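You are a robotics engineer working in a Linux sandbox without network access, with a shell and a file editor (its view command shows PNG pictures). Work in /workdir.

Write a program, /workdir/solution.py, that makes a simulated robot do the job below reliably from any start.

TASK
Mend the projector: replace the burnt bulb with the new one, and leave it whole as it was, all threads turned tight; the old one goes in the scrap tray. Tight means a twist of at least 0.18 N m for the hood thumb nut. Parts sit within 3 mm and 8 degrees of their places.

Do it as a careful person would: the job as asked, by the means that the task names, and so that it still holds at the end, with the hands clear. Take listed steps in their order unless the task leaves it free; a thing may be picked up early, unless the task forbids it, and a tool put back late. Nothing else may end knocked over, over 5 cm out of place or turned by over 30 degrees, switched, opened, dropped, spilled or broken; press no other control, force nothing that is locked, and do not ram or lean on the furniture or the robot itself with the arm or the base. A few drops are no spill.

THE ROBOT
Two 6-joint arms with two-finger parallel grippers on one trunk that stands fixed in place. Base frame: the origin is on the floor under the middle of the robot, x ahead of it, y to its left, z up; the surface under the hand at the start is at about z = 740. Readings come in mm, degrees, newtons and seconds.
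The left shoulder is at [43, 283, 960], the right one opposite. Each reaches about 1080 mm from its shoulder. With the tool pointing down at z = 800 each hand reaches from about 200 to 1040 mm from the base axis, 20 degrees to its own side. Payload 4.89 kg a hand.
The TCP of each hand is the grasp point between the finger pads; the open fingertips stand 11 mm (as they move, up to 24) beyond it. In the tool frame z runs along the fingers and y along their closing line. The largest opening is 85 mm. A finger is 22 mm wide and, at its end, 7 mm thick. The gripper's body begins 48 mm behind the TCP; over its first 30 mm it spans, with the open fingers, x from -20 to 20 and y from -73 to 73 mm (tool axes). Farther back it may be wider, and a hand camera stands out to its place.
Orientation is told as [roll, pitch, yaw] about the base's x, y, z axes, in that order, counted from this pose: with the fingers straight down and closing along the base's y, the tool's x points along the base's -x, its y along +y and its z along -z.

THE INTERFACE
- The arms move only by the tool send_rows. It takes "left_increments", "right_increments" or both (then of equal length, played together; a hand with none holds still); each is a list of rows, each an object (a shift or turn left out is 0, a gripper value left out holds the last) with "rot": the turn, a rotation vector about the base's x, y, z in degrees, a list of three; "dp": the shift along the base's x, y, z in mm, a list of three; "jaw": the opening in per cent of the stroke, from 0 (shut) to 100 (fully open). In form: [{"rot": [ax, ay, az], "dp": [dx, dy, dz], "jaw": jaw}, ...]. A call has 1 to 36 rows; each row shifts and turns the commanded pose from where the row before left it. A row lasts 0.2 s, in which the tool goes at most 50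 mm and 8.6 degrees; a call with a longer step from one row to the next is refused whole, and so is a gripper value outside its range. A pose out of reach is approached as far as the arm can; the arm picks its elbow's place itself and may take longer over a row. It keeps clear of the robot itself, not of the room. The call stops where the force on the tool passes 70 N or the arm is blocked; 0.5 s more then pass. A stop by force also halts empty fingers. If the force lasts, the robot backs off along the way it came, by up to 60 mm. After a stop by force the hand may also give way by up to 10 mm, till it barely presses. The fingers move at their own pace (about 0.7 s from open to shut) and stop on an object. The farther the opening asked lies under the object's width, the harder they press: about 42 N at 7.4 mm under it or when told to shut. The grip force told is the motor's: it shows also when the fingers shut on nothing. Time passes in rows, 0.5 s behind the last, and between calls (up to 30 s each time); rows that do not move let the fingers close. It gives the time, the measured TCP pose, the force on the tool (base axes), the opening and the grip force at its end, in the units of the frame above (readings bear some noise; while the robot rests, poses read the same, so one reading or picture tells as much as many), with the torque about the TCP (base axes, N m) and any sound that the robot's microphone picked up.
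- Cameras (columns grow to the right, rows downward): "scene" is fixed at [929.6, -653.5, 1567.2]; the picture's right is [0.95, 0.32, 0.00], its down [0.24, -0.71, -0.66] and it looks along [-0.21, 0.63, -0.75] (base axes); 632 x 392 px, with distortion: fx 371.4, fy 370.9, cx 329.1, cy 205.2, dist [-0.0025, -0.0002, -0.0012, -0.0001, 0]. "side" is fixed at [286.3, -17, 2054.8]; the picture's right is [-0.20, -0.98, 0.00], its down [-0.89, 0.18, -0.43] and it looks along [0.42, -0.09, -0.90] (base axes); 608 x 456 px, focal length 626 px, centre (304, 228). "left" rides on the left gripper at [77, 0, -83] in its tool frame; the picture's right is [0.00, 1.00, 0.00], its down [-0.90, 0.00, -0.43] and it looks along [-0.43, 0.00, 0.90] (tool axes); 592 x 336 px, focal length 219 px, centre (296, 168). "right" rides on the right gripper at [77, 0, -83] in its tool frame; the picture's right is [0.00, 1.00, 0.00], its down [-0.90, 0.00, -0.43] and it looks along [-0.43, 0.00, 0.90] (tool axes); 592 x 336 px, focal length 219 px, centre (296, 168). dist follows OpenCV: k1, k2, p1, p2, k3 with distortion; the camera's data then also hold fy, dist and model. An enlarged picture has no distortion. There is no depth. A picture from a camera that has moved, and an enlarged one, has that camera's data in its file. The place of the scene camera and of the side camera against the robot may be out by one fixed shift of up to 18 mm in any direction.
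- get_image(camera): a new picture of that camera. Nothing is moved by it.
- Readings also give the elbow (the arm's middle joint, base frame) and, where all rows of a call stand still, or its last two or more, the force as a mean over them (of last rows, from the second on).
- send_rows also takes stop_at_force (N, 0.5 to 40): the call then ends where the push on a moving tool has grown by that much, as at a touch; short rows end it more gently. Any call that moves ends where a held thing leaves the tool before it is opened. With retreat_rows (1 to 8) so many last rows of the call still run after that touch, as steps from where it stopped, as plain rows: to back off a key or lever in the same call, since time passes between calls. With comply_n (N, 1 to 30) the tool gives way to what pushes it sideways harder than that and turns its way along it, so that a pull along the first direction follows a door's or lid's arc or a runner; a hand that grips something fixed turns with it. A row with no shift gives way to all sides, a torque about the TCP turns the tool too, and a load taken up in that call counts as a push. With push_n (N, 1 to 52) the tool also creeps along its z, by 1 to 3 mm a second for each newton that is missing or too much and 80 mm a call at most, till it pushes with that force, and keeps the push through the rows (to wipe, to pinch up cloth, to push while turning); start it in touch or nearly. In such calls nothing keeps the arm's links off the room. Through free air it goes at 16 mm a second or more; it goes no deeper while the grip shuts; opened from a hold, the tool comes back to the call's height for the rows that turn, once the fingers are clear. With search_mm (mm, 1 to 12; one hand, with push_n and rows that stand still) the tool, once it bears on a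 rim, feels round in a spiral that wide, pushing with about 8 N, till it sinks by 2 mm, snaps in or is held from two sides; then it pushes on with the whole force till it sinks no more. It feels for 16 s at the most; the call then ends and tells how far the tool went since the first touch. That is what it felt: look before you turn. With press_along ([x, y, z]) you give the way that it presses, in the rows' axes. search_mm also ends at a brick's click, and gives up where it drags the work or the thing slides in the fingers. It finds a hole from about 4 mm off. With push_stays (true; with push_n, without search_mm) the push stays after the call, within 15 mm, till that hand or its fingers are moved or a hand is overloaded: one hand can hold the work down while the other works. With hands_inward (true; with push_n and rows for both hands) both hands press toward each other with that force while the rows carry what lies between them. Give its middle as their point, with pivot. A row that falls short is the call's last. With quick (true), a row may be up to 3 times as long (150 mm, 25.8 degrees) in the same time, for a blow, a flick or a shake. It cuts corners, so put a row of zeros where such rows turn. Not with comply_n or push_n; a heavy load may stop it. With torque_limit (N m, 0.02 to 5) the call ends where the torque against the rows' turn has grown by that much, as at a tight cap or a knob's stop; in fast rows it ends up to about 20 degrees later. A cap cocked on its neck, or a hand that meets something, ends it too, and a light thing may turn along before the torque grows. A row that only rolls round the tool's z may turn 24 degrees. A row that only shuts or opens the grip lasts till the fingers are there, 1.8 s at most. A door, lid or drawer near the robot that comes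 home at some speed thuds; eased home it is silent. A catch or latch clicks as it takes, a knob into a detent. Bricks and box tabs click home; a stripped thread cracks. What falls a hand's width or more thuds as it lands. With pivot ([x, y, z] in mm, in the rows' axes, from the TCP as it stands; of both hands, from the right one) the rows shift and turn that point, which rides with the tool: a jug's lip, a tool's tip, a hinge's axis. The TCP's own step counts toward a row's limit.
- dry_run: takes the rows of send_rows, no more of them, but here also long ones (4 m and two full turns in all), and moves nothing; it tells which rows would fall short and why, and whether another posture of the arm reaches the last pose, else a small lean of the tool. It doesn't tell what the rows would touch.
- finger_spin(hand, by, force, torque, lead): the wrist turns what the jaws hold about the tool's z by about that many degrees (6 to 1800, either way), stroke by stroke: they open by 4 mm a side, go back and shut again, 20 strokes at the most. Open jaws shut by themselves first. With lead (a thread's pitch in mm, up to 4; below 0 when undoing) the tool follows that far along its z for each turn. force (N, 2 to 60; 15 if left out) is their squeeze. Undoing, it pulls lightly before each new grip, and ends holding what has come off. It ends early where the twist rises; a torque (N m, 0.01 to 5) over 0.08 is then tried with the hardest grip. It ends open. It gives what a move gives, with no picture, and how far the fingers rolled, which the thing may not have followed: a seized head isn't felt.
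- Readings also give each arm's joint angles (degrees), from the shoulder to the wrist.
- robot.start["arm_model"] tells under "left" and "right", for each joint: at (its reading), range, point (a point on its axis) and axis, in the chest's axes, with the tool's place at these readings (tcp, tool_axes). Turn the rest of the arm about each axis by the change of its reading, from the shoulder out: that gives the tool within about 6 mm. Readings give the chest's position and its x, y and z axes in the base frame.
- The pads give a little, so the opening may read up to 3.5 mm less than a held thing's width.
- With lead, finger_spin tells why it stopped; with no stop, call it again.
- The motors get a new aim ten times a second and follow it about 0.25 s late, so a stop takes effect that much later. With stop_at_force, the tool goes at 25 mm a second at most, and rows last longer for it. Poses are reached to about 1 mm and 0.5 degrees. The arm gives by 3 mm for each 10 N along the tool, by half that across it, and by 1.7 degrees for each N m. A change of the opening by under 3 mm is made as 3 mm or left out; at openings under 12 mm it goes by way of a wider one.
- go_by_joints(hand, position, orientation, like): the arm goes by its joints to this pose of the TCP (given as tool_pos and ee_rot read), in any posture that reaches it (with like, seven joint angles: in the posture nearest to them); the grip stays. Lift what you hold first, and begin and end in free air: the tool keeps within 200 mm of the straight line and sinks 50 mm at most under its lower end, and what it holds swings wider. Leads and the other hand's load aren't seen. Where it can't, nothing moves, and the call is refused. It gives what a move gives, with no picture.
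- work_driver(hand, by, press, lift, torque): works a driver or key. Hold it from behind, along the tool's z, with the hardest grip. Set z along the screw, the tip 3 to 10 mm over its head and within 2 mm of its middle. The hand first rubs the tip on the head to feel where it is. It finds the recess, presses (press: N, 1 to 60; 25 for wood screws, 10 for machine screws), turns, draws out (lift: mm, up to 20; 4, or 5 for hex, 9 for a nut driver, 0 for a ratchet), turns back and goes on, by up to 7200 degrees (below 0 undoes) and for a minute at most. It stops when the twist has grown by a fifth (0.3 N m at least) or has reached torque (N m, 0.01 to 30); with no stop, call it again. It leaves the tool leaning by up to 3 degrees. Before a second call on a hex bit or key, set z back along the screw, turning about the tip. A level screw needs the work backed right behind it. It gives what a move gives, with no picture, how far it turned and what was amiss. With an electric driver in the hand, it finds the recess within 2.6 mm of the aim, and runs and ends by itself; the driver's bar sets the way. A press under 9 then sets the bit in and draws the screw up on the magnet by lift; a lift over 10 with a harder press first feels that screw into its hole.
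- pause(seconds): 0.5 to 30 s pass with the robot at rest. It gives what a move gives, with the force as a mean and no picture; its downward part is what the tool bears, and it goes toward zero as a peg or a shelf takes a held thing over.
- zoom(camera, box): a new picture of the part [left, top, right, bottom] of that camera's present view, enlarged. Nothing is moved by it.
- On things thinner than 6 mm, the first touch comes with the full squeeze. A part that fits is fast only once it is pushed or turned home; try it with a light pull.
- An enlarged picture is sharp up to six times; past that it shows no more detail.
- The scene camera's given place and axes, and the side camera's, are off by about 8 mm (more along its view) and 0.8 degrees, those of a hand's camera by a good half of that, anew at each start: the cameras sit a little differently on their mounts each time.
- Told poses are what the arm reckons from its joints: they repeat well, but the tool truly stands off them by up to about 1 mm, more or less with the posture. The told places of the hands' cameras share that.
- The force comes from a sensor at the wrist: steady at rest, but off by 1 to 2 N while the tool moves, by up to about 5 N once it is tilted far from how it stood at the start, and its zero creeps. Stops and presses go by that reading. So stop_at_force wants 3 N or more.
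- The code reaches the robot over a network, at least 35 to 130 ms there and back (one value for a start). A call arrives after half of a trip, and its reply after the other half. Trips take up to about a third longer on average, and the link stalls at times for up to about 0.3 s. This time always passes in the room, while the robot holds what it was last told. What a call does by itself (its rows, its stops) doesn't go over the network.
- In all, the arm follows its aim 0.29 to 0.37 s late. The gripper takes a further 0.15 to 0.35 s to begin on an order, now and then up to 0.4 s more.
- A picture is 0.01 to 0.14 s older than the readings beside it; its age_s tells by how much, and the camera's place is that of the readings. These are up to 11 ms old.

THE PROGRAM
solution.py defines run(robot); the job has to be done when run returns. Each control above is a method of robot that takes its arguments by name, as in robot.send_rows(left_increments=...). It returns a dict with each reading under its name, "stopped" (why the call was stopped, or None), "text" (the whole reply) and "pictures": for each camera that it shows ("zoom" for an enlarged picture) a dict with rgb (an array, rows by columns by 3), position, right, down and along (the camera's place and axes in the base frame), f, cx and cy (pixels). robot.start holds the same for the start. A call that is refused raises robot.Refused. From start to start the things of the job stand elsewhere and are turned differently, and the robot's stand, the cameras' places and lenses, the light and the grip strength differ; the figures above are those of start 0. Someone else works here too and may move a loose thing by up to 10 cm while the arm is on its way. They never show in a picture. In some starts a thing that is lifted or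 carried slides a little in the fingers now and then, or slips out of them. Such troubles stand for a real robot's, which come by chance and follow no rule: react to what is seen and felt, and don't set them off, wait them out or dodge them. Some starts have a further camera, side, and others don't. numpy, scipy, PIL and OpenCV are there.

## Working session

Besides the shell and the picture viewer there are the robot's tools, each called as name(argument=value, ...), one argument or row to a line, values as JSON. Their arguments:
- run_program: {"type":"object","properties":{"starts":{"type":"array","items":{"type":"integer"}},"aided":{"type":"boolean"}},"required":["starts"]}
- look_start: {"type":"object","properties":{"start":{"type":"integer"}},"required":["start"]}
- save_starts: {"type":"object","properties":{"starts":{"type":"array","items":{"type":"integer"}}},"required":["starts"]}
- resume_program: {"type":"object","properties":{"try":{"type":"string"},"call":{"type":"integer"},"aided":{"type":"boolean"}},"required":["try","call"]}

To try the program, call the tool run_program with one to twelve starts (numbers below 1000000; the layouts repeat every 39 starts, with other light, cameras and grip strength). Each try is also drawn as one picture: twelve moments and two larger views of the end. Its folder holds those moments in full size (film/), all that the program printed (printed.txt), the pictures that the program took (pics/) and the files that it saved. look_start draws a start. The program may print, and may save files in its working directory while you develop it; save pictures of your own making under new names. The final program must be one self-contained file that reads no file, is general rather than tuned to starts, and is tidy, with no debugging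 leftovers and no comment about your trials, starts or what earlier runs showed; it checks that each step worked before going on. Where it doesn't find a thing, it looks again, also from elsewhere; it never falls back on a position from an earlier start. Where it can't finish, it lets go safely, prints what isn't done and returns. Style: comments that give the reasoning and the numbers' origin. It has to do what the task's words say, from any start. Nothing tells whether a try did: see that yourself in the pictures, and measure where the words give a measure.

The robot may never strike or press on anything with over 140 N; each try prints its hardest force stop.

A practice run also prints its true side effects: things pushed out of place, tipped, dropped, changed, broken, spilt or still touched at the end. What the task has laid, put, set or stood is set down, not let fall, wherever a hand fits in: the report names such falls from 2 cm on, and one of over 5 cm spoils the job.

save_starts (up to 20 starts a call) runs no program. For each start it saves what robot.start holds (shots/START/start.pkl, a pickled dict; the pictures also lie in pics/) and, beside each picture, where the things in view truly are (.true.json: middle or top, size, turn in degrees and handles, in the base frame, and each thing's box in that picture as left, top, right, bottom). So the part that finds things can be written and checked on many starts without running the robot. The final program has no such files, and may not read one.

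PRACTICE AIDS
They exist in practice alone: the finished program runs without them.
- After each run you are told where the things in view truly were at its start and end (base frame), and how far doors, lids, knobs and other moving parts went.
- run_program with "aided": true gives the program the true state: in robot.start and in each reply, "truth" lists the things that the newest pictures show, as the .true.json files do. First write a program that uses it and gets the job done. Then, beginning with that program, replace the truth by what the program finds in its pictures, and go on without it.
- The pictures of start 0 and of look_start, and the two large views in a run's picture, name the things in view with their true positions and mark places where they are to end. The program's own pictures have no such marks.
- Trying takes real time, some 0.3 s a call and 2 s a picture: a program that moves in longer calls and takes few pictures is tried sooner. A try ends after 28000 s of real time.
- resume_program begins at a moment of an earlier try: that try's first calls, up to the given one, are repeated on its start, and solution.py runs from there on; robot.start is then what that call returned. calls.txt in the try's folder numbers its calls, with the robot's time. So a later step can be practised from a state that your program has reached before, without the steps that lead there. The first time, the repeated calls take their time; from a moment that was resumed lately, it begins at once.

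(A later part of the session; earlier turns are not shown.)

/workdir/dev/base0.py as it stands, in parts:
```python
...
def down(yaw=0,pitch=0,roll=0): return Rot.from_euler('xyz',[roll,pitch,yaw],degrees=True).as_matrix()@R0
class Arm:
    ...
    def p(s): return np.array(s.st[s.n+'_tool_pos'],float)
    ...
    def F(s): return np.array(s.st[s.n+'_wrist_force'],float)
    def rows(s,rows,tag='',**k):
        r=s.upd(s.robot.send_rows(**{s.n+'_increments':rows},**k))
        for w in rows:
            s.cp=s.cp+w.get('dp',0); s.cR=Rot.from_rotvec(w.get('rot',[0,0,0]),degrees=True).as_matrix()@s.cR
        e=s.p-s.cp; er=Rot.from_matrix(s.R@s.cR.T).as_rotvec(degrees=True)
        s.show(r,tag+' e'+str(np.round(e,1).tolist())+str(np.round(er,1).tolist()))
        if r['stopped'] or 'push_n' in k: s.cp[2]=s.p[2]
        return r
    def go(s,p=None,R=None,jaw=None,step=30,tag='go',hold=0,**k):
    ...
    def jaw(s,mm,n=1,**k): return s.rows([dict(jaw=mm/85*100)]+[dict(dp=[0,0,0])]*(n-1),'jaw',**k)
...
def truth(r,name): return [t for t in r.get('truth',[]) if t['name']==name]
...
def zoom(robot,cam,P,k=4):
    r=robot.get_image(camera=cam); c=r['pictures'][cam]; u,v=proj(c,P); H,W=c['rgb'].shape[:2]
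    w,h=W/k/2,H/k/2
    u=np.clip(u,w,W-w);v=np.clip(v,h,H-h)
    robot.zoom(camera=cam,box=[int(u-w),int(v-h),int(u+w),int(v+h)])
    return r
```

```bash
cd /workdir; cat dev/base0.py > solution.py; cat >> solution.py <<'E'
import sys
def run(robot):
    out=sys.stdout; sys.stdout=open('log.txt','w')
    D=[]
    try: job(robot,D)
    finally:
        pickle.dump(D,open('data.pkl','wb')); sys.stdout.close(); sys.stdout=out
def job(robot,D):
    st=dict(robot.start); L=Arm(robot,'left',st); Rr=Arm(robot,'right',st)
    def snap(tag,a,box=None):
        r=robot.zoom(camera=a.n,box=box) if box else robot.get_image(camera=a.n)
        c=r['pictures']['zoom' if box else a.n]
        D.append(dict(tag=tag,cam=a.n,c=c,p=a.p,R=a.R,gap=a.gap,truth=r.get('truth'))); return r
    def zs(tag,a,P,k):
        q=(np.array(P)-a.p)@a.R-[76.4,0,-82.6]; z=q@[-.4305,0,.9026]
        u,v=296+218.6*q[1]/z,168+218.6*(q@[-.9026,0,-.4305])/z; w,h=296/k,168/k
        u=np.clip(u,w,592-w);v=np.clip(v,h,336-h)
        return snap(tag,a,[int(u-w),int(v-h),int(u-w)+int(2*w),int(v-h)+int(2*h)])
    def T(r,*names):
        for n in names:
            for t in truth(r,n): print('   ',n,t.get('centre'),t['yaw'],t.get('tilt'))
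    h=np.array(truth(robot.start,'lamp hood')[0]['centre']); X,Y=h[:2]
    b=np.array(truth(robot.start,'new bulb')[0]['centre'])
    Rr.go([520,-350,1000],down(0)); L.go([520,400,1000],down(0))
    for g in (10,45,85):
        for a in (L,Rr):
            a.jaw(g,2)
            if g==85:
                snap('finger',a,[100,195,248,279]);snap('finger',a,[344,195,492,279])
            elif g==45: snap('finger',a,[197,175,395,287])
            else: snap('finger',a,[222,180,370,264])
    q=b+[0,0,170]; d=q[:2]-[60,-420]; q[:2]=np.array([60,-420])+d*min(1,860/np.linalg.norm(d))
    Rr.go(q,hold=2); r=snap('full',Rr); T(r,'new bulb'); b=truth(r,'new bulb')[0]['centre']; zs('bulb',Rr,b,4)
    Rr.go([500,-450,1050])
    def head(p): d=np.array(p[:2])-[60,420]; return np.degrees(np.arctan2(d[1],d[0])+np.arcsin(134/np.linalg.norm(d)))
    N=([X-24,Y-54],[X+24,Y+54]); Q=[[X-100-60*k,Y+200] for k in (0,1)]
    for k,n in enumerate(N):
        hd=head(n)
        L.go([n[0],n[1],930],down(hd-80),jaw=38);L.go([n[0],n[1],925],down(hd-161))
        L.go([n[0],n[1],895],step=15,hold=1)
        for i in range(18):
            r=L.rows([dict(jaw=16/.85)]+[dict(rot=[0,0,23],dp=[0,0,23/360])]*14+([dict(dp=[0,0,3]),dict(),dict()] if i>4 else []),'turn')
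            if i>4 and L.F[2]>-3.5: break
            L.rows(([dict(dp=[0,0,-3])] if i>4 else [])+[dict(jaw=36/.85)]+[dict(rot=[0,0,-23])]*14,'back')
        L.go(L.cp+[0,0,20],step=5,stop_at_force=6)
        q=Q[k]
        L.go([*q,930],down(60))
        L.go([*q,785],down(0),hold=2); T(zs('nut_held',L,L.p-[0,0,10],4),'hood thumb nut')
        L.go([*q,755],step=2,stop_at_force=3)
        L.jaw(60)
        L.go([*q,810],hold=2);zs('nut_table',L,[*q,750],3)
        L.go([*q,935])
    L.go([X,Y,945],jaw=85,hold=2); zs('hood_on',L,[X,Y,867],1.8); L.go([X,Y,892],jaw=60,step=15,hold=1); L.jaw(20)
    L.go([X,Y,1000],step=10,hold=2); T(zs('hood_held',L,L.p-[0,0,25],1.6),'lamp hood')
    H=[X-250,Y+100]
    L.go([*H,1000],step=25)
    L.go([*H,870],step=25)
    L.go([*H,840],step=2,stop_at_force=5)
    L.jaw(85)
    L.go([*H,920],hold=2); zs('hood_table',L,[*H,834],1.8)
    L.go([X,Y,920],down(0),hold=2); snap('full',L); zs('stud0',L,[*N[0],878],6); zs('stud1',L,[*N[1],878],6)
    L.go([X,Y,920],down(90),jaw=58,hold=2); zs('chim_on',L,[X,Y,840],3)
    L.go([X,Y,855],step=15,hold=1)
    L.jaw(36)
    L.go([X,Y,935],step=10,hold=2)
    T(zs('chim_held',L,L.p-[0,0,20],2),'lamp chimney','burnt bulb')
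    C=[X-130,Y+70]
    L.go([X-130,Y,935])
    L.go([*C,935],down(0))
    L.go([*C,832])
    L.go([*C,805],step=2,stop_at_force=3)
    L.jaw(60)
    L.go([*C,910],hold=2)
    T(zs('chim_table',L,[*C,800],3),'lamp chimney')
    L.go([X,Y,910],down(90),hold=2)
    zs('burnt_on',L,[X,Y,810],4)
    L.go([X,Y,832],step=15,hold=1,jaw=40)
    L.jaw(15)
    for i in range(16):
        L.rows([dict(dp=[0,0,1])],'pull')
        if i>3 and L.F[2]>-2: break
    L.go([X,Y,880],step=10,hold=2)
    T(zs('socket',L,[X,Y,800],3),'projector body','burnt bulb')
    L.go([X,Y,850],step=10)
    L.go([X,Y,825],step=1.5,stop_at_force=3)
    for i in range(16):
        r=L.rows([dict(dp=[0,0,-1.5])],'push')
        if L.F[2]>50 or 'snap' in r['text']: break
    print(r.keys())
    L.rows([dict(dp=[0,0,L.p[2]-L.cp[2]])]); L.jaw(60); L.go([X,Y,920])
    L.go([*H,920],down(0)); L.go([*H,860],hold=1); L.jaw(20); L.go([*H,1000]); L.go([X,Y,1000],hold=1); L.go([X,Y,915],step=5,stop_at_force=4)
    L.go([X,Y,880],step=1.5,stop_at_force=6); T(zs('hood_held',L,L.p-[0,0,25],1.6),'lamp hood'); L.jaw(60); L.go([X,Y,930])
    n=N[0];q=Q[0];hd=head(n)
    L.go([*n,930],hold=2); zs('stud_hood',L,[*n,875],6)
    L.go([*q,930]);L.go([*q,771],hold=1);L.jaw(16);L.go([*q,930],down(hd+80));L.go([*n,925],down(hd+161));L.go([*n,913],hold=1)
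    L.go([*n,890],step=1,stop_at_force=4)
    for i in range(12):
        r=L.rows([dict(rot=[0,0,-11.5],dp=[0,0,-11.5/360])]*28,'screw',torque_limit=0.25,**({'push_n':4} if i==0 else {}))
        if r['stopped']: break
        L.rows([dict(jaw=36/.85)]+[dict(rot=[0,0,23])]*14+[dict(jaw=16/.85)],'back')
    for i in range(14): L.rows([dict(rot=[0,0,-3]),{},{}],'tight')
    T(zs('nut_held',L,L.p-[0,0,10],4),'hood thumb nut','projector body')
    L.jaw(50);L.go([*n,930])
E
```

```text
(no output)
```

run_program(
  starts=[2,3,6,7,8,12,15,18],
  aided=true,
)

```text
start 2: the program ran to its end; ended at 408 s after 178 calls; force stops 0; side effects: none; picture: runs/009_start2/film.png
truly, at the start (base frame, mm): lamp hood middle [830.0, 152.0, 830.0], turned -90.0 degrees; new bulb middle [670.0, 15.0, 752.0], turned 66.0 degrees; hood thumb nut middle [854.0, 206.0, 876.0], turned -90.0 degrees; hood thumb nut middle [806.0, 98.0, 876.0], turned -90.0 degrees; scrap tray top [858.0, -272.0, 744.0], turned -61.0 degrees; scrap tray middle [858.0, -272.0, 754.0], turned -61.0 degrees
truly, at the end (base frame, mm): lamp chimney middle [700.0, 223.0, 780.0], turned 180.0 degrees; lamp hood middle [831.0, 153.0, 830.0], turned -90.0 degrees; new bulb middle [670.0, 15.0, 752.0], turned 66.0 degrees; hood thumb nut middle [671.0, 353.0, 749.0], turned -150.0 degrees; hood thumb nut middle [806.0, 98.0, 876.0], turned -172.0 degrees; burnt bulb middle [830.0, 152.0, 806.0], turned -90.0 degrees; scrap tray top [858.0, -272.0, 744.0], turned -61.0 degrees; projector body middle [830.0, 90.0, 809.0], turned -90.0 degrees; leaflet middle [1092.0, -7.0, 873.0], turned -94.0 degrees; scrap tray middle [858.0, -272.0, 754.0], turned -61.0 degrees

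start 3: the program ran to its end; ended at 466 s after 185 calls; force stops 0; side effects: none; picture: runs/009_start3/film.png
truly, at the start (base frame, mm): lamp hood middle [830.0, 252.0, 830.0], turned -90.0 degrees; new bulb middle [784.0, -122.0, 752.0], turned -83.0 degrees; hood thumb nut middle [854.0, 306.0, 876.0], turned -90.0 degrees; hood thumb nut middle [806.0, 198.0, 876.0], turned -90.0 degrees; scrap tray top [954.0, -152.0, 744.0], turned -92.0 degrees
truly, at the end (base frame, mm): lamp chimney middle [700.0, 322.0, 780.0], turned 180.0 degrees; lamp hood middle [830.0, 253.0, 831.0], turned -91.0 degrees; new bulb middle [784.0, -122.0, 752.0], turned -83.0 degrees; hood thumb nut middle [671.0, 452.0, 749.0], turned -156.0 degrees; hood thumb nut middle [613.0, 515.0, 749.0], turned -125.0 degrees; burnt bulb middle [830.0, 252.0, 806.0], turned -90.0 degrees; scrap tray top [954.0, -152.0, 744.0], turned -92.0 degrees; projector body middle [830.0, 190.0, 809.0], turned -90.0 degrees; leaflet middle [1091.0, 240.0, 873.0], turned -80.0 degrees; scrap tray middle [954.0, -152.0, 754.0], turned -92.0 degrees

start 6: the program ran to its end; ended at 409 s after 176 calls; force stops 0; side effects: none; picture: runs/009_start6/film.png
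truly, at the start (base frame, mm): lamp hood middle [780.0, 252.0, 830.0], turned -90.0 degrees; new bulb middle [712.0, -53.0, 752.0], turned -95.0 degrees; hood thumb nut middle [804.0, 306.0, 876.0], turned -90.0 degrees; hood thumb nut middle [756.0, 198.0, 876.0], turned -90.0 degrees; scrap tray top [846.0, -167.0, 744.0], turned -56.0 degrees
truly, at the end (base frame, mm): lamp chimney middle [650.0, 322.0, 780.0], turned -180.0 degrees; lamp hood middle [528.0, 362.0, 797.0], turned -90.0 degrees; new bulb middle [712.0, -53.0, 752.0], turned -95.0 degrees; hood thumb nut middle [622.0, 452.0, 749.0], turned -159.0 degrees; hood thumb nut middle [756.0, 198.0, 876.0], turned -52.0 degrees; burnt bulb middle [780.0, 252.0, 806.0], turned -90.0 degrees; scrap tray top [846.0, -167.0, 744.0], turned -56.0 degrees; projector body middle [780.0, 190.0, 809.0], turned -90.0 degrees; leaflet middle [1014.0, 268.0, 873.0], turned -82.0 degrees; scrap tray middle [846.0, -167.0, 754.0], turned -56.0 degrees

start 7: the program ran to its end; ended at 418 s after 193 calls; force stops 3, the hardest at 98 N; side effects: none; picture: runs/009_start7/film.png
truly, at the start (base frame, mm): lamp hood middle [730.0, 202.0, 830.0], turned -90.0 degrees; new bulb middle [534.0, -56.0, 752.0], turned 100.0 degrees; hood thumb nut middle [754.0, 256.0, 876.0], turned -90.0 degrees; hood thumb nut middle [706.0, 148.0, 876.0], turned -90.0 degrees; scrap tray top [728.0, -233.0, 744.0], turned -126.0 degrees; projector body middle [730.0, 140.0, 809.0], turned -90.0 degrees; scrap tray middle [728.0, -233.0, 754.0], turned -126.0 degrees; leaflet middle [965.0, 205.0, 873.0], turned -80.0 degrees
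truly, at the end (base frame, mm): lamp hood middle [733.0, 202.0, 830.0], turned -90.0 degrees; new bulb middle [534.0, -56.0, 752.0], turned 100.0 degrees; hood thumb nut middle [571.0, 402.0, 749.0], turned -157.0 degrees; hood thumb nut middle [708.0, 148.0, 876.0], turned 95.0 degrees; scrap tray top [728.0, -233.0, 744.0], turned -126.0 degrees; projector body middle [732.0, 140.0, 809.0], turned -90.0 degrees; leaflet middle [965.0, 205.0, 873.0], turned -80.0 degrees; scrap tray middle [728.0, -233.0, 754.0], turned -126.0 degrees

start 8: the program ran to its end; ended at 411 s after 175 calls; force stops 0; side effects: none; picture: runs/009_start8/film.png
truly, at the start (base frame, mm): lamp hood middle [780.0, 202.0, 830.0], turned -90.0 degrees; new bulb middle [673.0, -143.0, 752.0], turned 28.0 degrees; hood thumb nut middle [804.0, 256.0, 876.0], turned -90.0 degrees; hood thumb nut middle [756.0, 148.0, 876.0], turned -90.0 degrees; scrap tray top [896.0, -181.0, 744.0], turned -61.0 degrees; projector body middle [780.0, 140.0, 809.0], turned -90.0 degrees
truly, at the end (base frame, mm): lamp chimney middle [651.0, 271.0, 780.0], turned 180.0 degrees; lamp hood middle [781.0, 202.0, 830.0], turned -90.0 degrees; new bulb middle [673.0, -143.0, 752.0], turned 28.0 degrees; hood thumb nut middle [621.0, 402.0, 749.0], turned -155.0 degrees; hood thumb nut middle [756.0, 148.0, 876.0], turned -174.0 degrees; burnt bulb middle [780.0, 202.0, 806.0], turned -90.0 degrees; scrap tray top [896.0, -181.0, 744.0], turned -61.0 degrees; projector body middle [780.0, 140.0, 809.0], turned -90.0 degrees; leaflet middle [1003.0, 152.0, 873.0], turned -81.0 degrees; scrap tray middle [896.0, -181.0, 754.0], turned -61.0 degrees

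start 12: the program ran to its end; ended at 400 s after 172 calls; force stops 0; side effects: none; picture: runs/009_start12/film.png
truly, at the start (base frame, mm): lamp hood middle [730.0, 152.0, 830.0], turned -90.0 degrees; new bulb middle [584.0, 148.0, 752.0], turned -158.0 degrees; hood thumb nut middle [754.0, 206.0, 876.0], turned -90.0 degrees; hood thumb nut middle [706.0, 98.0, 876.0], turned -90.0 degrees; scrap tray top [798.0, -194.0, 744.0], turned -24.0 degrees; projector body middle [730.0, 90.0, 809.0], turned -90.0 degrees
truly, at the end (base frame, mm): lamp chimney middle [597.0, 235.0, 780.0], turned 172.0 degrees; lamp hood middle [547.0, 113.0, 787.0], turned -163.0 degrees; new bulb middle [638.0, 7.0, 753.0], turned 5.0 degrees; hood thumb nut middle [572.0, 353.0, 749.0], turned -157.0 degrees; hood thumb nut middle [706.0, 98.0, 876.0], turned -149.0 degrees; burnt bulb middle [730.0, 152.0, 806.0], turned -90.0 degrees; scrap tray top [798.0, -194.0, 744.0], turned -24.0 degrees; projector body middle [730.0, 90.0, 809.0], turned -90.0 degrees; leaflet middle [998.0, 111.0, 873.0], turned -91.0 degrees; scrap tray middle [798.0, -194.0, 754.0], turned -24.0 degrees

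start 15: the program ran to its end; ended at 403 s after 175 calls; force stops 0; side effects: none; picture: runs/009_start15/film.png
truly, at the start (base frame, mm): lamp hood middle [830.0, 202.0, 830.0], turned -90.0 degrees; new bulb middle [736.0, -68.0, 752.0], turned -130.0 degrees; hood thumb nut middle [854.0, 256.0, 876.0], turned -90.0 degrees; hood thumb nut middle [806.0, 148.0, 876.0], turned -90.0 degrees; scrap tray top [921.0, -222.0, 744.0], turned -120.0 degrees; projector body middle [830.0, 140.0, 809.0], turned -90.0 degrees
truly, at the end (base frame, mm): lamp chimney middle [701.0, 272.0, 780.0], turned -180.0 degrees; lamp hood middle [831.0, 202.0, 830.0], turned -90.0 degrees; new bulb middle [736.0, -68.0, 752.0], turned -130.0 degrees; hood thumb nut middle [671.0, 402.0, 749.0], turned -155.0 degrees; hood thumb nut middle [806.0, 148.0, 876.0], turned -158.0 degrees; burnt bulb middle [830.0, 202.0, 806.0], turned -90.0 degrees; scrap tray top [921.0, -222.0, 744.0], turned -120.0 degrees; projector body middle [830.0, 140.0, 809.0], turned -90.0 degrees; leaflet middle [1076.0, 111.0, 873.0], turned -88.0 degrees; scrap tray middle [921.0, -222.0, 754.0], turned -120.0 degrees

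start 18: the program ran to its end; ended at 401 s after 180 calls; force stops 0; side effects: none; picture: runs/009_start18/film.png
truly, at the start (base frame, mm): lamp hood middle [780.0, 152.0, 830.0], turned -90.0 degrees; new bulb middle [639.0, 20.0, 752.0], turned 157.0 degrees; hood thumb nut middle [804.0, 206.0, 876.0], turned -90.0 degrees; hood thumb nut middle [756.0, 98.0, 876.0], turned -90.0 degrees; scrap tray top [870.0, -246.0, 744.0], turned 81.0 degrees; projector body middle [780.0, 90.0, 809.0], turned -90.0 degrees
truly, at the end (base frame, mm): lamp chimney middle [658.0, 238.0, 780.0], turned -121.0 degrees; lamp hood middle [656.0, 139.0, 805.0], turned -177.0 degrees; new bulb middle [639.0, 20.0, 752.0], turned 157.0 degrees; hood thumb nut middle [623.0, 352.0, 749.0], turned -151.0 degrees; hood thumb nut middle [757.0, 98.0, 876.0], turned 172.0 degrees; burnt bulb middle [781.0, 152.0, 806.0], turned -90.0 degrees; scrap tray top [870.0, -246.0, 744.0], turned 81.0 degrees; projector body middle [781.0, 90.0, 809.0], turned -90.0 degrees; leaflet middle [1011.0, 121.0, 873.0], turned -99.0 degrees; scrap tray middle [870.0, -246.0, 754.0], turned 81.0 degrees
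```

```bash
cd /workdir; for d in runs/009*; do echo "== $d turns $(grep -c ^turn $d/log.txt)"; grep ^pull $d/log.txt | cut -d' ' -f7 | cut -d, -f3 | tr -d ']' | tr '\n' ' '; echo; grep ^push $d/log.txt | cut -d' ' -f7 | cut -d, -f3 | tr -d ']' | tail -3| tr '\n' ' '; echo;  grep -E '^(screw|tight)' $d/log.txt | cut -d' ' -f9 | cut -d, -f3 | tr -d ']' | tr '\n' ' '; echo; grep -E 'stopped in|heard' $d/log.txt | grep -v 'force on the tool changed' | sed 's/ e\[[^ ]* / /;s/F \[.*g / g /' | cut -c1-220; done
```

```text
== runs/009_start12 turns 14
-0.2 -0.7 -1.2 -1.1 -0.9 
12.2 14.4 18.4 
0.01 0.02 0.02 0.02 0.02 0.03 0.03 -0.21 0.42 0.44 0.33 0.33 0.27 0.19 0.14 0.11 0.08 0.25 0.42 0.41 0.36 0.33 
pull 240.2 [731.0,153.3,833.4] [0.3,0.2,90.0]  g 25.0 39.4  ['heard: pop']
push 256.8 [730.3,152.9,832.3] [0.2,0.1,90.0]  g 25.0 39.2  ['heard: snap']
dict_keys(['stopped', 'text', 'time', 'left_tool_pos', 'left_ee_rot', 'left_wrist_force', 'left_wrist_torque', 'left_finger_gap', 'left_finger_force', 'left_joint angles', 'left_elbow', 'right_tool_pos', 'right_ee_rot', 
screw 378.8 [706.9,98.7,902.4] [0.3,0.1,74.8]  g 25.4 38.7 stopped in row 7 (left hand): the torque grew by the amount asked; the commanded pose is now the measured one 
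== runs/009_start15 turns 14
1.3 -1.3 -4.4 0.6 -0.1 
18.6 22.1 24.4 
0.04 0.01 -0.04 0.02 0.03 0.01 0.01 -0.16 0.06 0.09 0.09 0.18 0.25 0.21 0.3 0.31 0.37 0.39 0.3 0.31 0.32 0.25 
pull 238.9 [830.8,202.3,836.3] [0.2,0.0,89.9]  g 24.8 37.7  ['heard: pop']
push 255.2 [830.2,201.6,832.1] [0.2,-0.1,89.9]  g 24.8 37.8  ['heard: snap']
dict_keys(['stopped', 'text', 'time', 'left_tool_pos', 'left_ee_rot', 'left_wrist_force', 'left_wrist_torque', 'left_finger_gap', 'left_finger_force', 'left_joint angles', 'left_elbow', 'right_tool_pos', 'right_ee_rot', 
screw 381.1 [806.3,146.8,902.4] [0.4,0.1,92.0]  g 25.6 39.1 stopped in row 7 (left hand): the torque grew by the amount asked; the commanded pose is now the measured one 
== runs/009_start18 turns 14
0.1 -0.8 -0.8 -0.6 -1.0 
20.9 22.7 23.5 
0.03 0.02 0.02 0.02 0.03 0.02 0.02 -0.2 0.42 0.41 0.38 0.35 0.29 0.23 0.17 0.12 0.14 0.28 0.44 0.41 0.35 0.33 
jaw 234.4 [781.4,153.1,832.3] [0.4,-0.1,90.1]  g 24.8 35.0  ['heard: pop']
push 258.2 [780.8,153.3,832.2] [0.4,-0.1,90.1]  g 24.8 34.7  ['heard: snap']
dict_keys(['stopped', 'text', 'time', 'left_tool_pos', 'left_ee_rot', 'left_wrist_force', 'left_wrist_torque', 'left_finger_gap', 'left_finger_force', 'left_joint angles', 'left_elbow', 'right_tool_pos', 'right_ee_rot', 
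screw 380.0 [757.4,98.9,902.1] [0.2,0.3,34.9]  g 25.2 34.6 stopped in row 11 (left hand): the torque grew by the amount asked; the commanded pose is now the measured one 
== runs/009_start2 turns 14
0.4 -1.5 -4.0 -0.5 -0.2 
28.3 29.9 32.3 
0.04 0.04 0.03 0.0 0.03 0.03 0.04 -0.31 0.12 0.35 0.36 0.37 0.31 0.3 0.24 0.23 0.2 0.15 0.07 0.12 0.24 0.29 
pull 238.7 [831.2,152.7,836.0] [0.2,0.0,90.3]  g 24.8 35.1  ['heard: pop']
push 258.0 [830.6,152.8,831.7] [0.1,0.0,90.2]  g 24.8 35.5  ['heard: snap']
dict_keys(['stopped', 'text', 'time', 'left_tool_pos', 'left_ee_rot', 'left_wrist_force', 'left_wrist_torque', 'left_finger_gap', 'left_finger_force', 'left_joint angles', 'left_elbow', 'right_tool_pos', 'right_ee_rot', 
screw 385.5 [806.7,98.9,903.8] [0.2,0.1,60.6]  g 25.1 34.7 stopped in row 9 (left hand): the torque grew by the amount asked; the commanded pose is now the measured one 
== runs/009_start3 turns 14
-1.5 -4.8 -7.7 -10.6 0.3 
23.4 25.2 27.1 
0.01 0.02 0.04 0.04 0.01 0.01 0.03 0.0 0.02 0.03 0.03 0.04 0.02 0.0 0.01 0.0 0.01 0.01 0.04 0.03 0.02 0.0 0.01 0.02 0.01 0.04 
pull 241.2 [829.8,252.9,836.5] [0.1,-0.1,90.2]  g 24.8 37.6  ['heard: pop']
push 257.7 [829.9,252.6,832.3] [0.0,-0.1,90.2]  g 24.8 38.0  ['heard: snap']
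dict_keys(['stopped', 'text', 'time', 'left_tool_pos', 'left_ee_rot', 'left_wrist_force', 'left_wrist_torque', 'left_finger_gap', 'left_finger_force', 'left_joint angles', 'left_elbow', 'right_tool_pos', 'right_ee_rot', 
go 294.9 [730.8,451.8,930.4] [-0.2,-0.2,73.5]  g left the tool; the commanded pose is now the measured one ['heard: thud']
== runs/009_start6 turns 14
0.7 -1.7 -3.9 -6.6 -9.0 -1.0 
27.3 30.8 31.1 
0.02 0.02 0.03 0.02 0.03 0.02 -0.24 0.31 0.47 0.44 0.34 0.32 0.28 0.18 0.14 0.02 0.14 0.3 0.46 0.4 0.39 
pull 243.1 [780.7,252.8,837.9] [0.1,0.2,90.1]  g 24.8 43.6  ['heard: pop']
push 260.7 [779.9,252.1,831.7] [0.0,0.0,90.0]  g 24.8 43.3  ['heard: snap']
dict_keys(['stopped', 'text', 'time', 'left_tool_pos', 'left_ee_rot', 'left_wrist_force', 'left_wrist_torque', 'left_finger_gap', 'left_finger_force', 'left_joint angles', 'left_elbow', 'right_tool_pos', 'right_ee_rot', 
screw 387.3 [756.3,198.5,899.9] [-0.2,-0.2,-126.9]  g 25.1 43.1 stopped in row 26 (left hand): the torque grew by the amount asked; the commanded pose is now the measured one 
== runs/009_start7 turns 14
3.9 1.8 -0.2 -1.8 -3.7 -4.3 -4.5 -4.9 -5.0 -5.1 -5.0 -4.7 -4.8 -5.0 -5.0 -5.1 
43.9 47.7 49.9 
0.0 0.01 0.0 0.01 0.01 0.01 -0.01 -0.12 0.12 0.1 0.04 0.03 0.15 0.17 0.2 0.25 0.33 0.32 0.3 0.37 0.28 0.24 
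go 190.7 [730.5,201.7,968.9] [0.0,-0.1,0.3]  g left the tool; the commanded pose is now the measured one 
jaw 213.8 [731.2,201.0,890.5] [0.1,0.0,90.2]  g 32.0 28.6 stopped in row 1 (left hand): the force on the tool passed its limit at 75 N (the readings are from after the stop); the commanded pose is now the measured one ['
go 214.8 [733.5,201.4,906.2] [0.3,0.0,90.1]  g left the tool; the commanded pose is now the measured one ['stops so far: 1,the hardest at 75 N']
go 233.8 [735.4,201.8,889.6] [0.2,0.1,90.2]  g 38.8 1.4 stopped in row 6 (left hand): the force on the tool passed its limit at 98 N (the readings are from after the stop); the commanded pose is now the measured one ['st
go 253.1 [732.7,201.8,893.2] [0.7,-0.2,90.0]  g 32.0 52.1 stopped in row 4 (left hand): the force on the tool passed its limit at 87 N (the readings are from after the stop); the commanded pose is now the measured one ['
screw 396.4 [707.5,146.9,904.6] [1.0,0.6,49.9]  g 26.0 44.9 stopped in row 11 (left hand): the torque grew by the amount asked; the commanded pose is now the measured one ['stops so far: 3,the hardest at 98 N']
== runs/009_start8 turns 14
1.0 -2.5 -0.2 -0.1 -0.2 
20.9 24.7 24.6 
0.02 0.02 0.03 0.03 0.03 0.03 0.02 -0.1 0.1 0.05 0.04 0.12 0.15 0.22 0.23 0.27 0.35 0.35 0.28 0.29 0.26 0.19 
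pull 243.0 [781.1,201.9,834.6] [0.3,0.0,89.9]  g 24.9 35.0  ['heard: pop']
push 261.2 [780.7,201.9,832.3] [0.2,0.0,89.9]  g 24.9 35.2  ['heard: snap']
dict_keys(['stopped', 'text', 'time', 'left_tool_pos', 'left_ee_rot', 'left_wrist_force', 'left_wrist_torque', 'left_finger_gap', 'left_finger_force', 'left_joint angles', 'left_elbow', 'right_tool_pos', 'right_ee_rot', 
screw 388.8 [756.0,147.1,901.6] [0.2,0.1,75.1]  g 25.5 33.6 stopped in row 9 (left hand): the torque grew by the amount asked; the commanded pose is now the measured one 
```

```bash
cd /workdir; for s in 6 12 18; do echo == $s; grep -A11 dict_keys runs/009_start$s/log.txt | tail -n +4 | sed 's/ e\[[^ ]* / /' | cut -c1-190; done; grep dict_keys runs/009_start6/log.txt | cut -c300-; grep 'left the' runs/009_start[37]/log.txt | cut -c100-; python3 - <<'E'
import pickle
for s in (3,6,12,18):
    D=pickle.load(open(f'runs/009_start{s}/data.pkl','rb')); last={}
    for d in D:
        cur={}
        for t in d['truth'] or []:
            if t['name'] in('lamp hood','new bulb','lamp chimney')+(('hood thumb nut',) if s==3 else ()): cur.setdefault(t['name'],[]).append((t.get('centre'),t['yaw'],t.get('tilt')))
        for k,v in cur.items():
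            if last.get(k)!=v and (k=='lamp hood')!=(s==3) and d['tag']!='finger' and k not in ('new bulb','lamp chimney'): print(s,d['tag'],k,v)
            last[k]=v
E
```

```text
== 6
go 264.6 [780.3,252.4,920.2] [0.0,0.1,90.0] F [-0.5,0.0,-0.3] T [0.0,-0.07,-0.01] g 60.5 0.1  
go 268.0 [530.8,351.7,919.6] [0.0,0.0,-0.1] F [0.1,0.5,-0.1] T [-0.07,0.0,-0.01] g 60.5 0.0  
go 270.2 [531.1,352.7,861.6] [0.4,0.0,0.1] F [0.3,3.2,5.1] T [0.03,0.04,-0.01] g 62.9 2.9  
jaw 276.0 [530.9,350.9,862.0] [0.1,-0.2,0.1] F [-0.3,-2.4,6.6] T [-0.09,-0.03,0.02] g 27.6 20.7  
go 277.8 [530.5,351.9,1000.3] [-0.1,0.0,0.1] F [-0.9,0.8,-0.6] T [-0.11,-0.12,-0.01] g 20.5 0.0  
go 280.5 [781.0,251.5,999.6] [-0.1,0.1,0.1] F [-0.6,0.6,0.6] T [-0.08,-0.08,0.0] g 20.5 0.0  
go 284.7 [781.2,251.9,914.9] [-0.1,0.1,0.1] F [-0.3,0.5,0.0] T [-0.05,-0.04,0.01] g 20.5 0.1  
go 290.3 [781.5,251.7,879.1] [-0.1,0.1,0.1] F [-0.6,0.5,0.3] T [-0.06,-0.09,0.0] g 20.5 0.0  
    lamp hood [528.0, 362.0, 797.0] -90.0 0
== 12
go 261.0 [731.5,153.5,919.8] [0.1,0.2,90.0] F [0.2,-0.3,-1.0] T [0.05,0.01,-0.03] g 60.5 0.1  
go 264.1 [482.2,252.9,919.5] [-0.4,-0.2,-0.1] F [0.6,-0.3,-0.3] T [0.05,0.08,-0.01] g 60.5 0.1  
go 265.5 [481.8,253.0,860.1] [-0.3,0.0,0.0] F [0.7,-0.2,-0.3] T [0.03,0.09,-0.02] g 60.5 0.0  
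jaw 267.0 [481.7,253.0,860.0] [-0.3,0.0,0.0] F [0.1,-0.3,-0.3] T [0.08,0.02,0.01] g 35.9 44.8  
go 268.8 [481.6,252.9,999.9] [-0.3,0.0,0.0] F [0.4,0.1,-3.2] T [-0.03,0.04,-0.02] g 35.9 44.8  
go 271.5 [730.5,152.8,999.8] [0.2,1.1,0.5] F [-5.0,0.5,-1.1] T [0.18,0.56,0.28] g 35.9 45.1  
go 272.7 [731.2,152.3,996.9] [0.1,0.8,0.4] F [-1.4,-0.8,-2.9] T [0.09,0.08,0.05] g 35.9 44.7 stopped in row 3 (left hand): the force on the tool changed by as much as was asked; the commande
go 274.1 [730.8,153.2,996.4] [0.2,0.5,0.4] F [-1.1,0.7,-2.8] T [-0.09,0.23,0.07] g 35.9 45.0 stopped in row 4 (left hand): the force on the tool changed by as much as was asked; the commande
    lamp hood [717.0, 154.0, 932.0] -90.0 14
== 18
go 262.5 [781.8,153.2,920.1] [0.1,-0.1,90.1] F [-0.6,0.3,0.5] T [-0.04,-0.08,-0.02] g 60.5 0.0  
go 265.6 [532.5,252.5,920.3] [-0.2,0.0,0.2] F [0.5,0.1,0.2] T [-0.01,0.07,-0.01] g 60.5 0.0  
go 266.9 [532.5,252.6,860.4] [-0.2,0.1,0.2] F [0.4,0.1,0.5] T [-0.01,0.06,0.02] g 60.5 0.1  
jaw 268.5 [532.4,252.6,860.4] [-0.1,0.1,0.3] F [-0.4,0.7,1.4] T [-0.26,0.04,-0.05] g 36.0 39.2  
go 270.2 [532.6,252.5,1000.8] [-0.2,0.1,0.2] F [0.5,0.9,-2.4] T [-0.12,0.07,-0.02] g 36.0 39.3  
go 273.0 [781.5,153.4,1000.6] [0.4,1.3,0.8] F [-5.5,2.5,-0.7] T [0.13,0.56,0.31] g 36.0 39.8  
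go 274.2 [781.3,152.4,996.9] [-0.1,0.9,0.5] F [-2.6,0.4,0.1] T [0.05,0.35,0.12] g 36.0 39.5 stopped in row 3 (left hand): the force on the tool changed by as much as was asked; the commanded
go 275.6 [781.6,152.3,996.9] [-0.1,0.9,0.7] F [-2.7,0.0,-1.6] T [-0.16,0.3,0.09] g 36.0 40.4 stopped in row 4 (left hand): the force on the tool changed by as much as was asked; the commande
    lamp hood [767.0, 153.0, 932.0] -89.0 14
rce', 'right_joint angles', 'right_elbow', "left joints allow a turn about the tool's z of", 'chest position', 'chest axes', 'heard', 'truth', 'pictures'])
 F [-0.4,0.1,0.4] T [-0.01,-0.05,0.0] g 15.6 0.0 stopped in row 10 (left hand): the held thing left the tool; the commanded pose is now the measured one ['heard: thud']
 F [-0.5,-0.2,-0.4] T [0.02,-0.06,-0.02] g 20.4 0.1 stopped in row 8 (left hand): the held thing left the tool; the commanded pose is now the measured one 
 F [-1.7,-0.3,-0.6] T [-0.01,0.0,-0.04] g 36.4 1.0 stopped in row 3 (left hand): the held thing left the tool; the commanded pose is now the measured one ['stops so far: 1,the hardest at 75 N']
3 nut_held hood thumb nut [([854.0, 306.0, 876.0], -90.0, 0), ([730.0, 453.0, 767.0], -151.0, 0)]
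3 nut_table hood thumb nut [([854.0, 306.0, 876.0], -90.0, 0), ([730.0, 453.0, 749.0], -151.0, 0)]
3 nut_held hood thumb nut [([670.0, 452.0, 766.0], -156.0, 0), ([730.0, 453.0, 749.0], -151.0, 0)]
3 nut_table hood thumb nut [([671.0, 452.0, 749.0], -156.0, 0), ([730.0, 453.0, 749.0], -151.0, 0)]
3 nut_held hood thumb nut [([671.0, 452.0, 749.0], -156.0, 0), ([613.0, 515.0, 749.0], -125.0, 180)]
6 nut_held lamp hood [([780.0, 252.0, 831.0], -90.0, 0)]
6 hood_held lamp hood [([780.0, 252.0, 938.0], -90.0, 0)]
6 hood_table lamp hood [([531.0, 352.0, 797.0], -90.0, 0)]
6 hood_held lamp hood [([528.0, 362.0, 797.0], -90.0, 0)]
12 nut_held lamp hood [([730.0, 152.0, 831.0], -90.0, 0)]
12 hood_held lamp hood [([730.0, 153.0, 938.0], -90.0, 0)]
12 hood_table lamp hood [([480.0, 253.0, 797.0], -90.0, 0)]
12 hood_held lamp hood [([717.0, 154.0, 932.0], -90.0, 14)]
12 stud_hood lamp hood [([547.0, 113.0, 787.0], -163.0, 90)]
18 nut_held lamp hood [([780.0, 152.0, 831.0], -90.0, 0)]
18 hood_held lamp hood [([780.0, 153.0, 939.0], -90.0, 0)]
18 hood_table lamp hood [([531.0, 253.0, 797.0], -90.0, 0)]
18 hood_held lamp hood [([767.0, 153.0, 932.0], -89.0, 14)]
18 stud_hood lamp hood [([659.0, 139.0, 805.0], -177.0, 91)]
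18 nut_held lamp hood [([656.0, 139.0, 805.0], -177.0, 91)]
```

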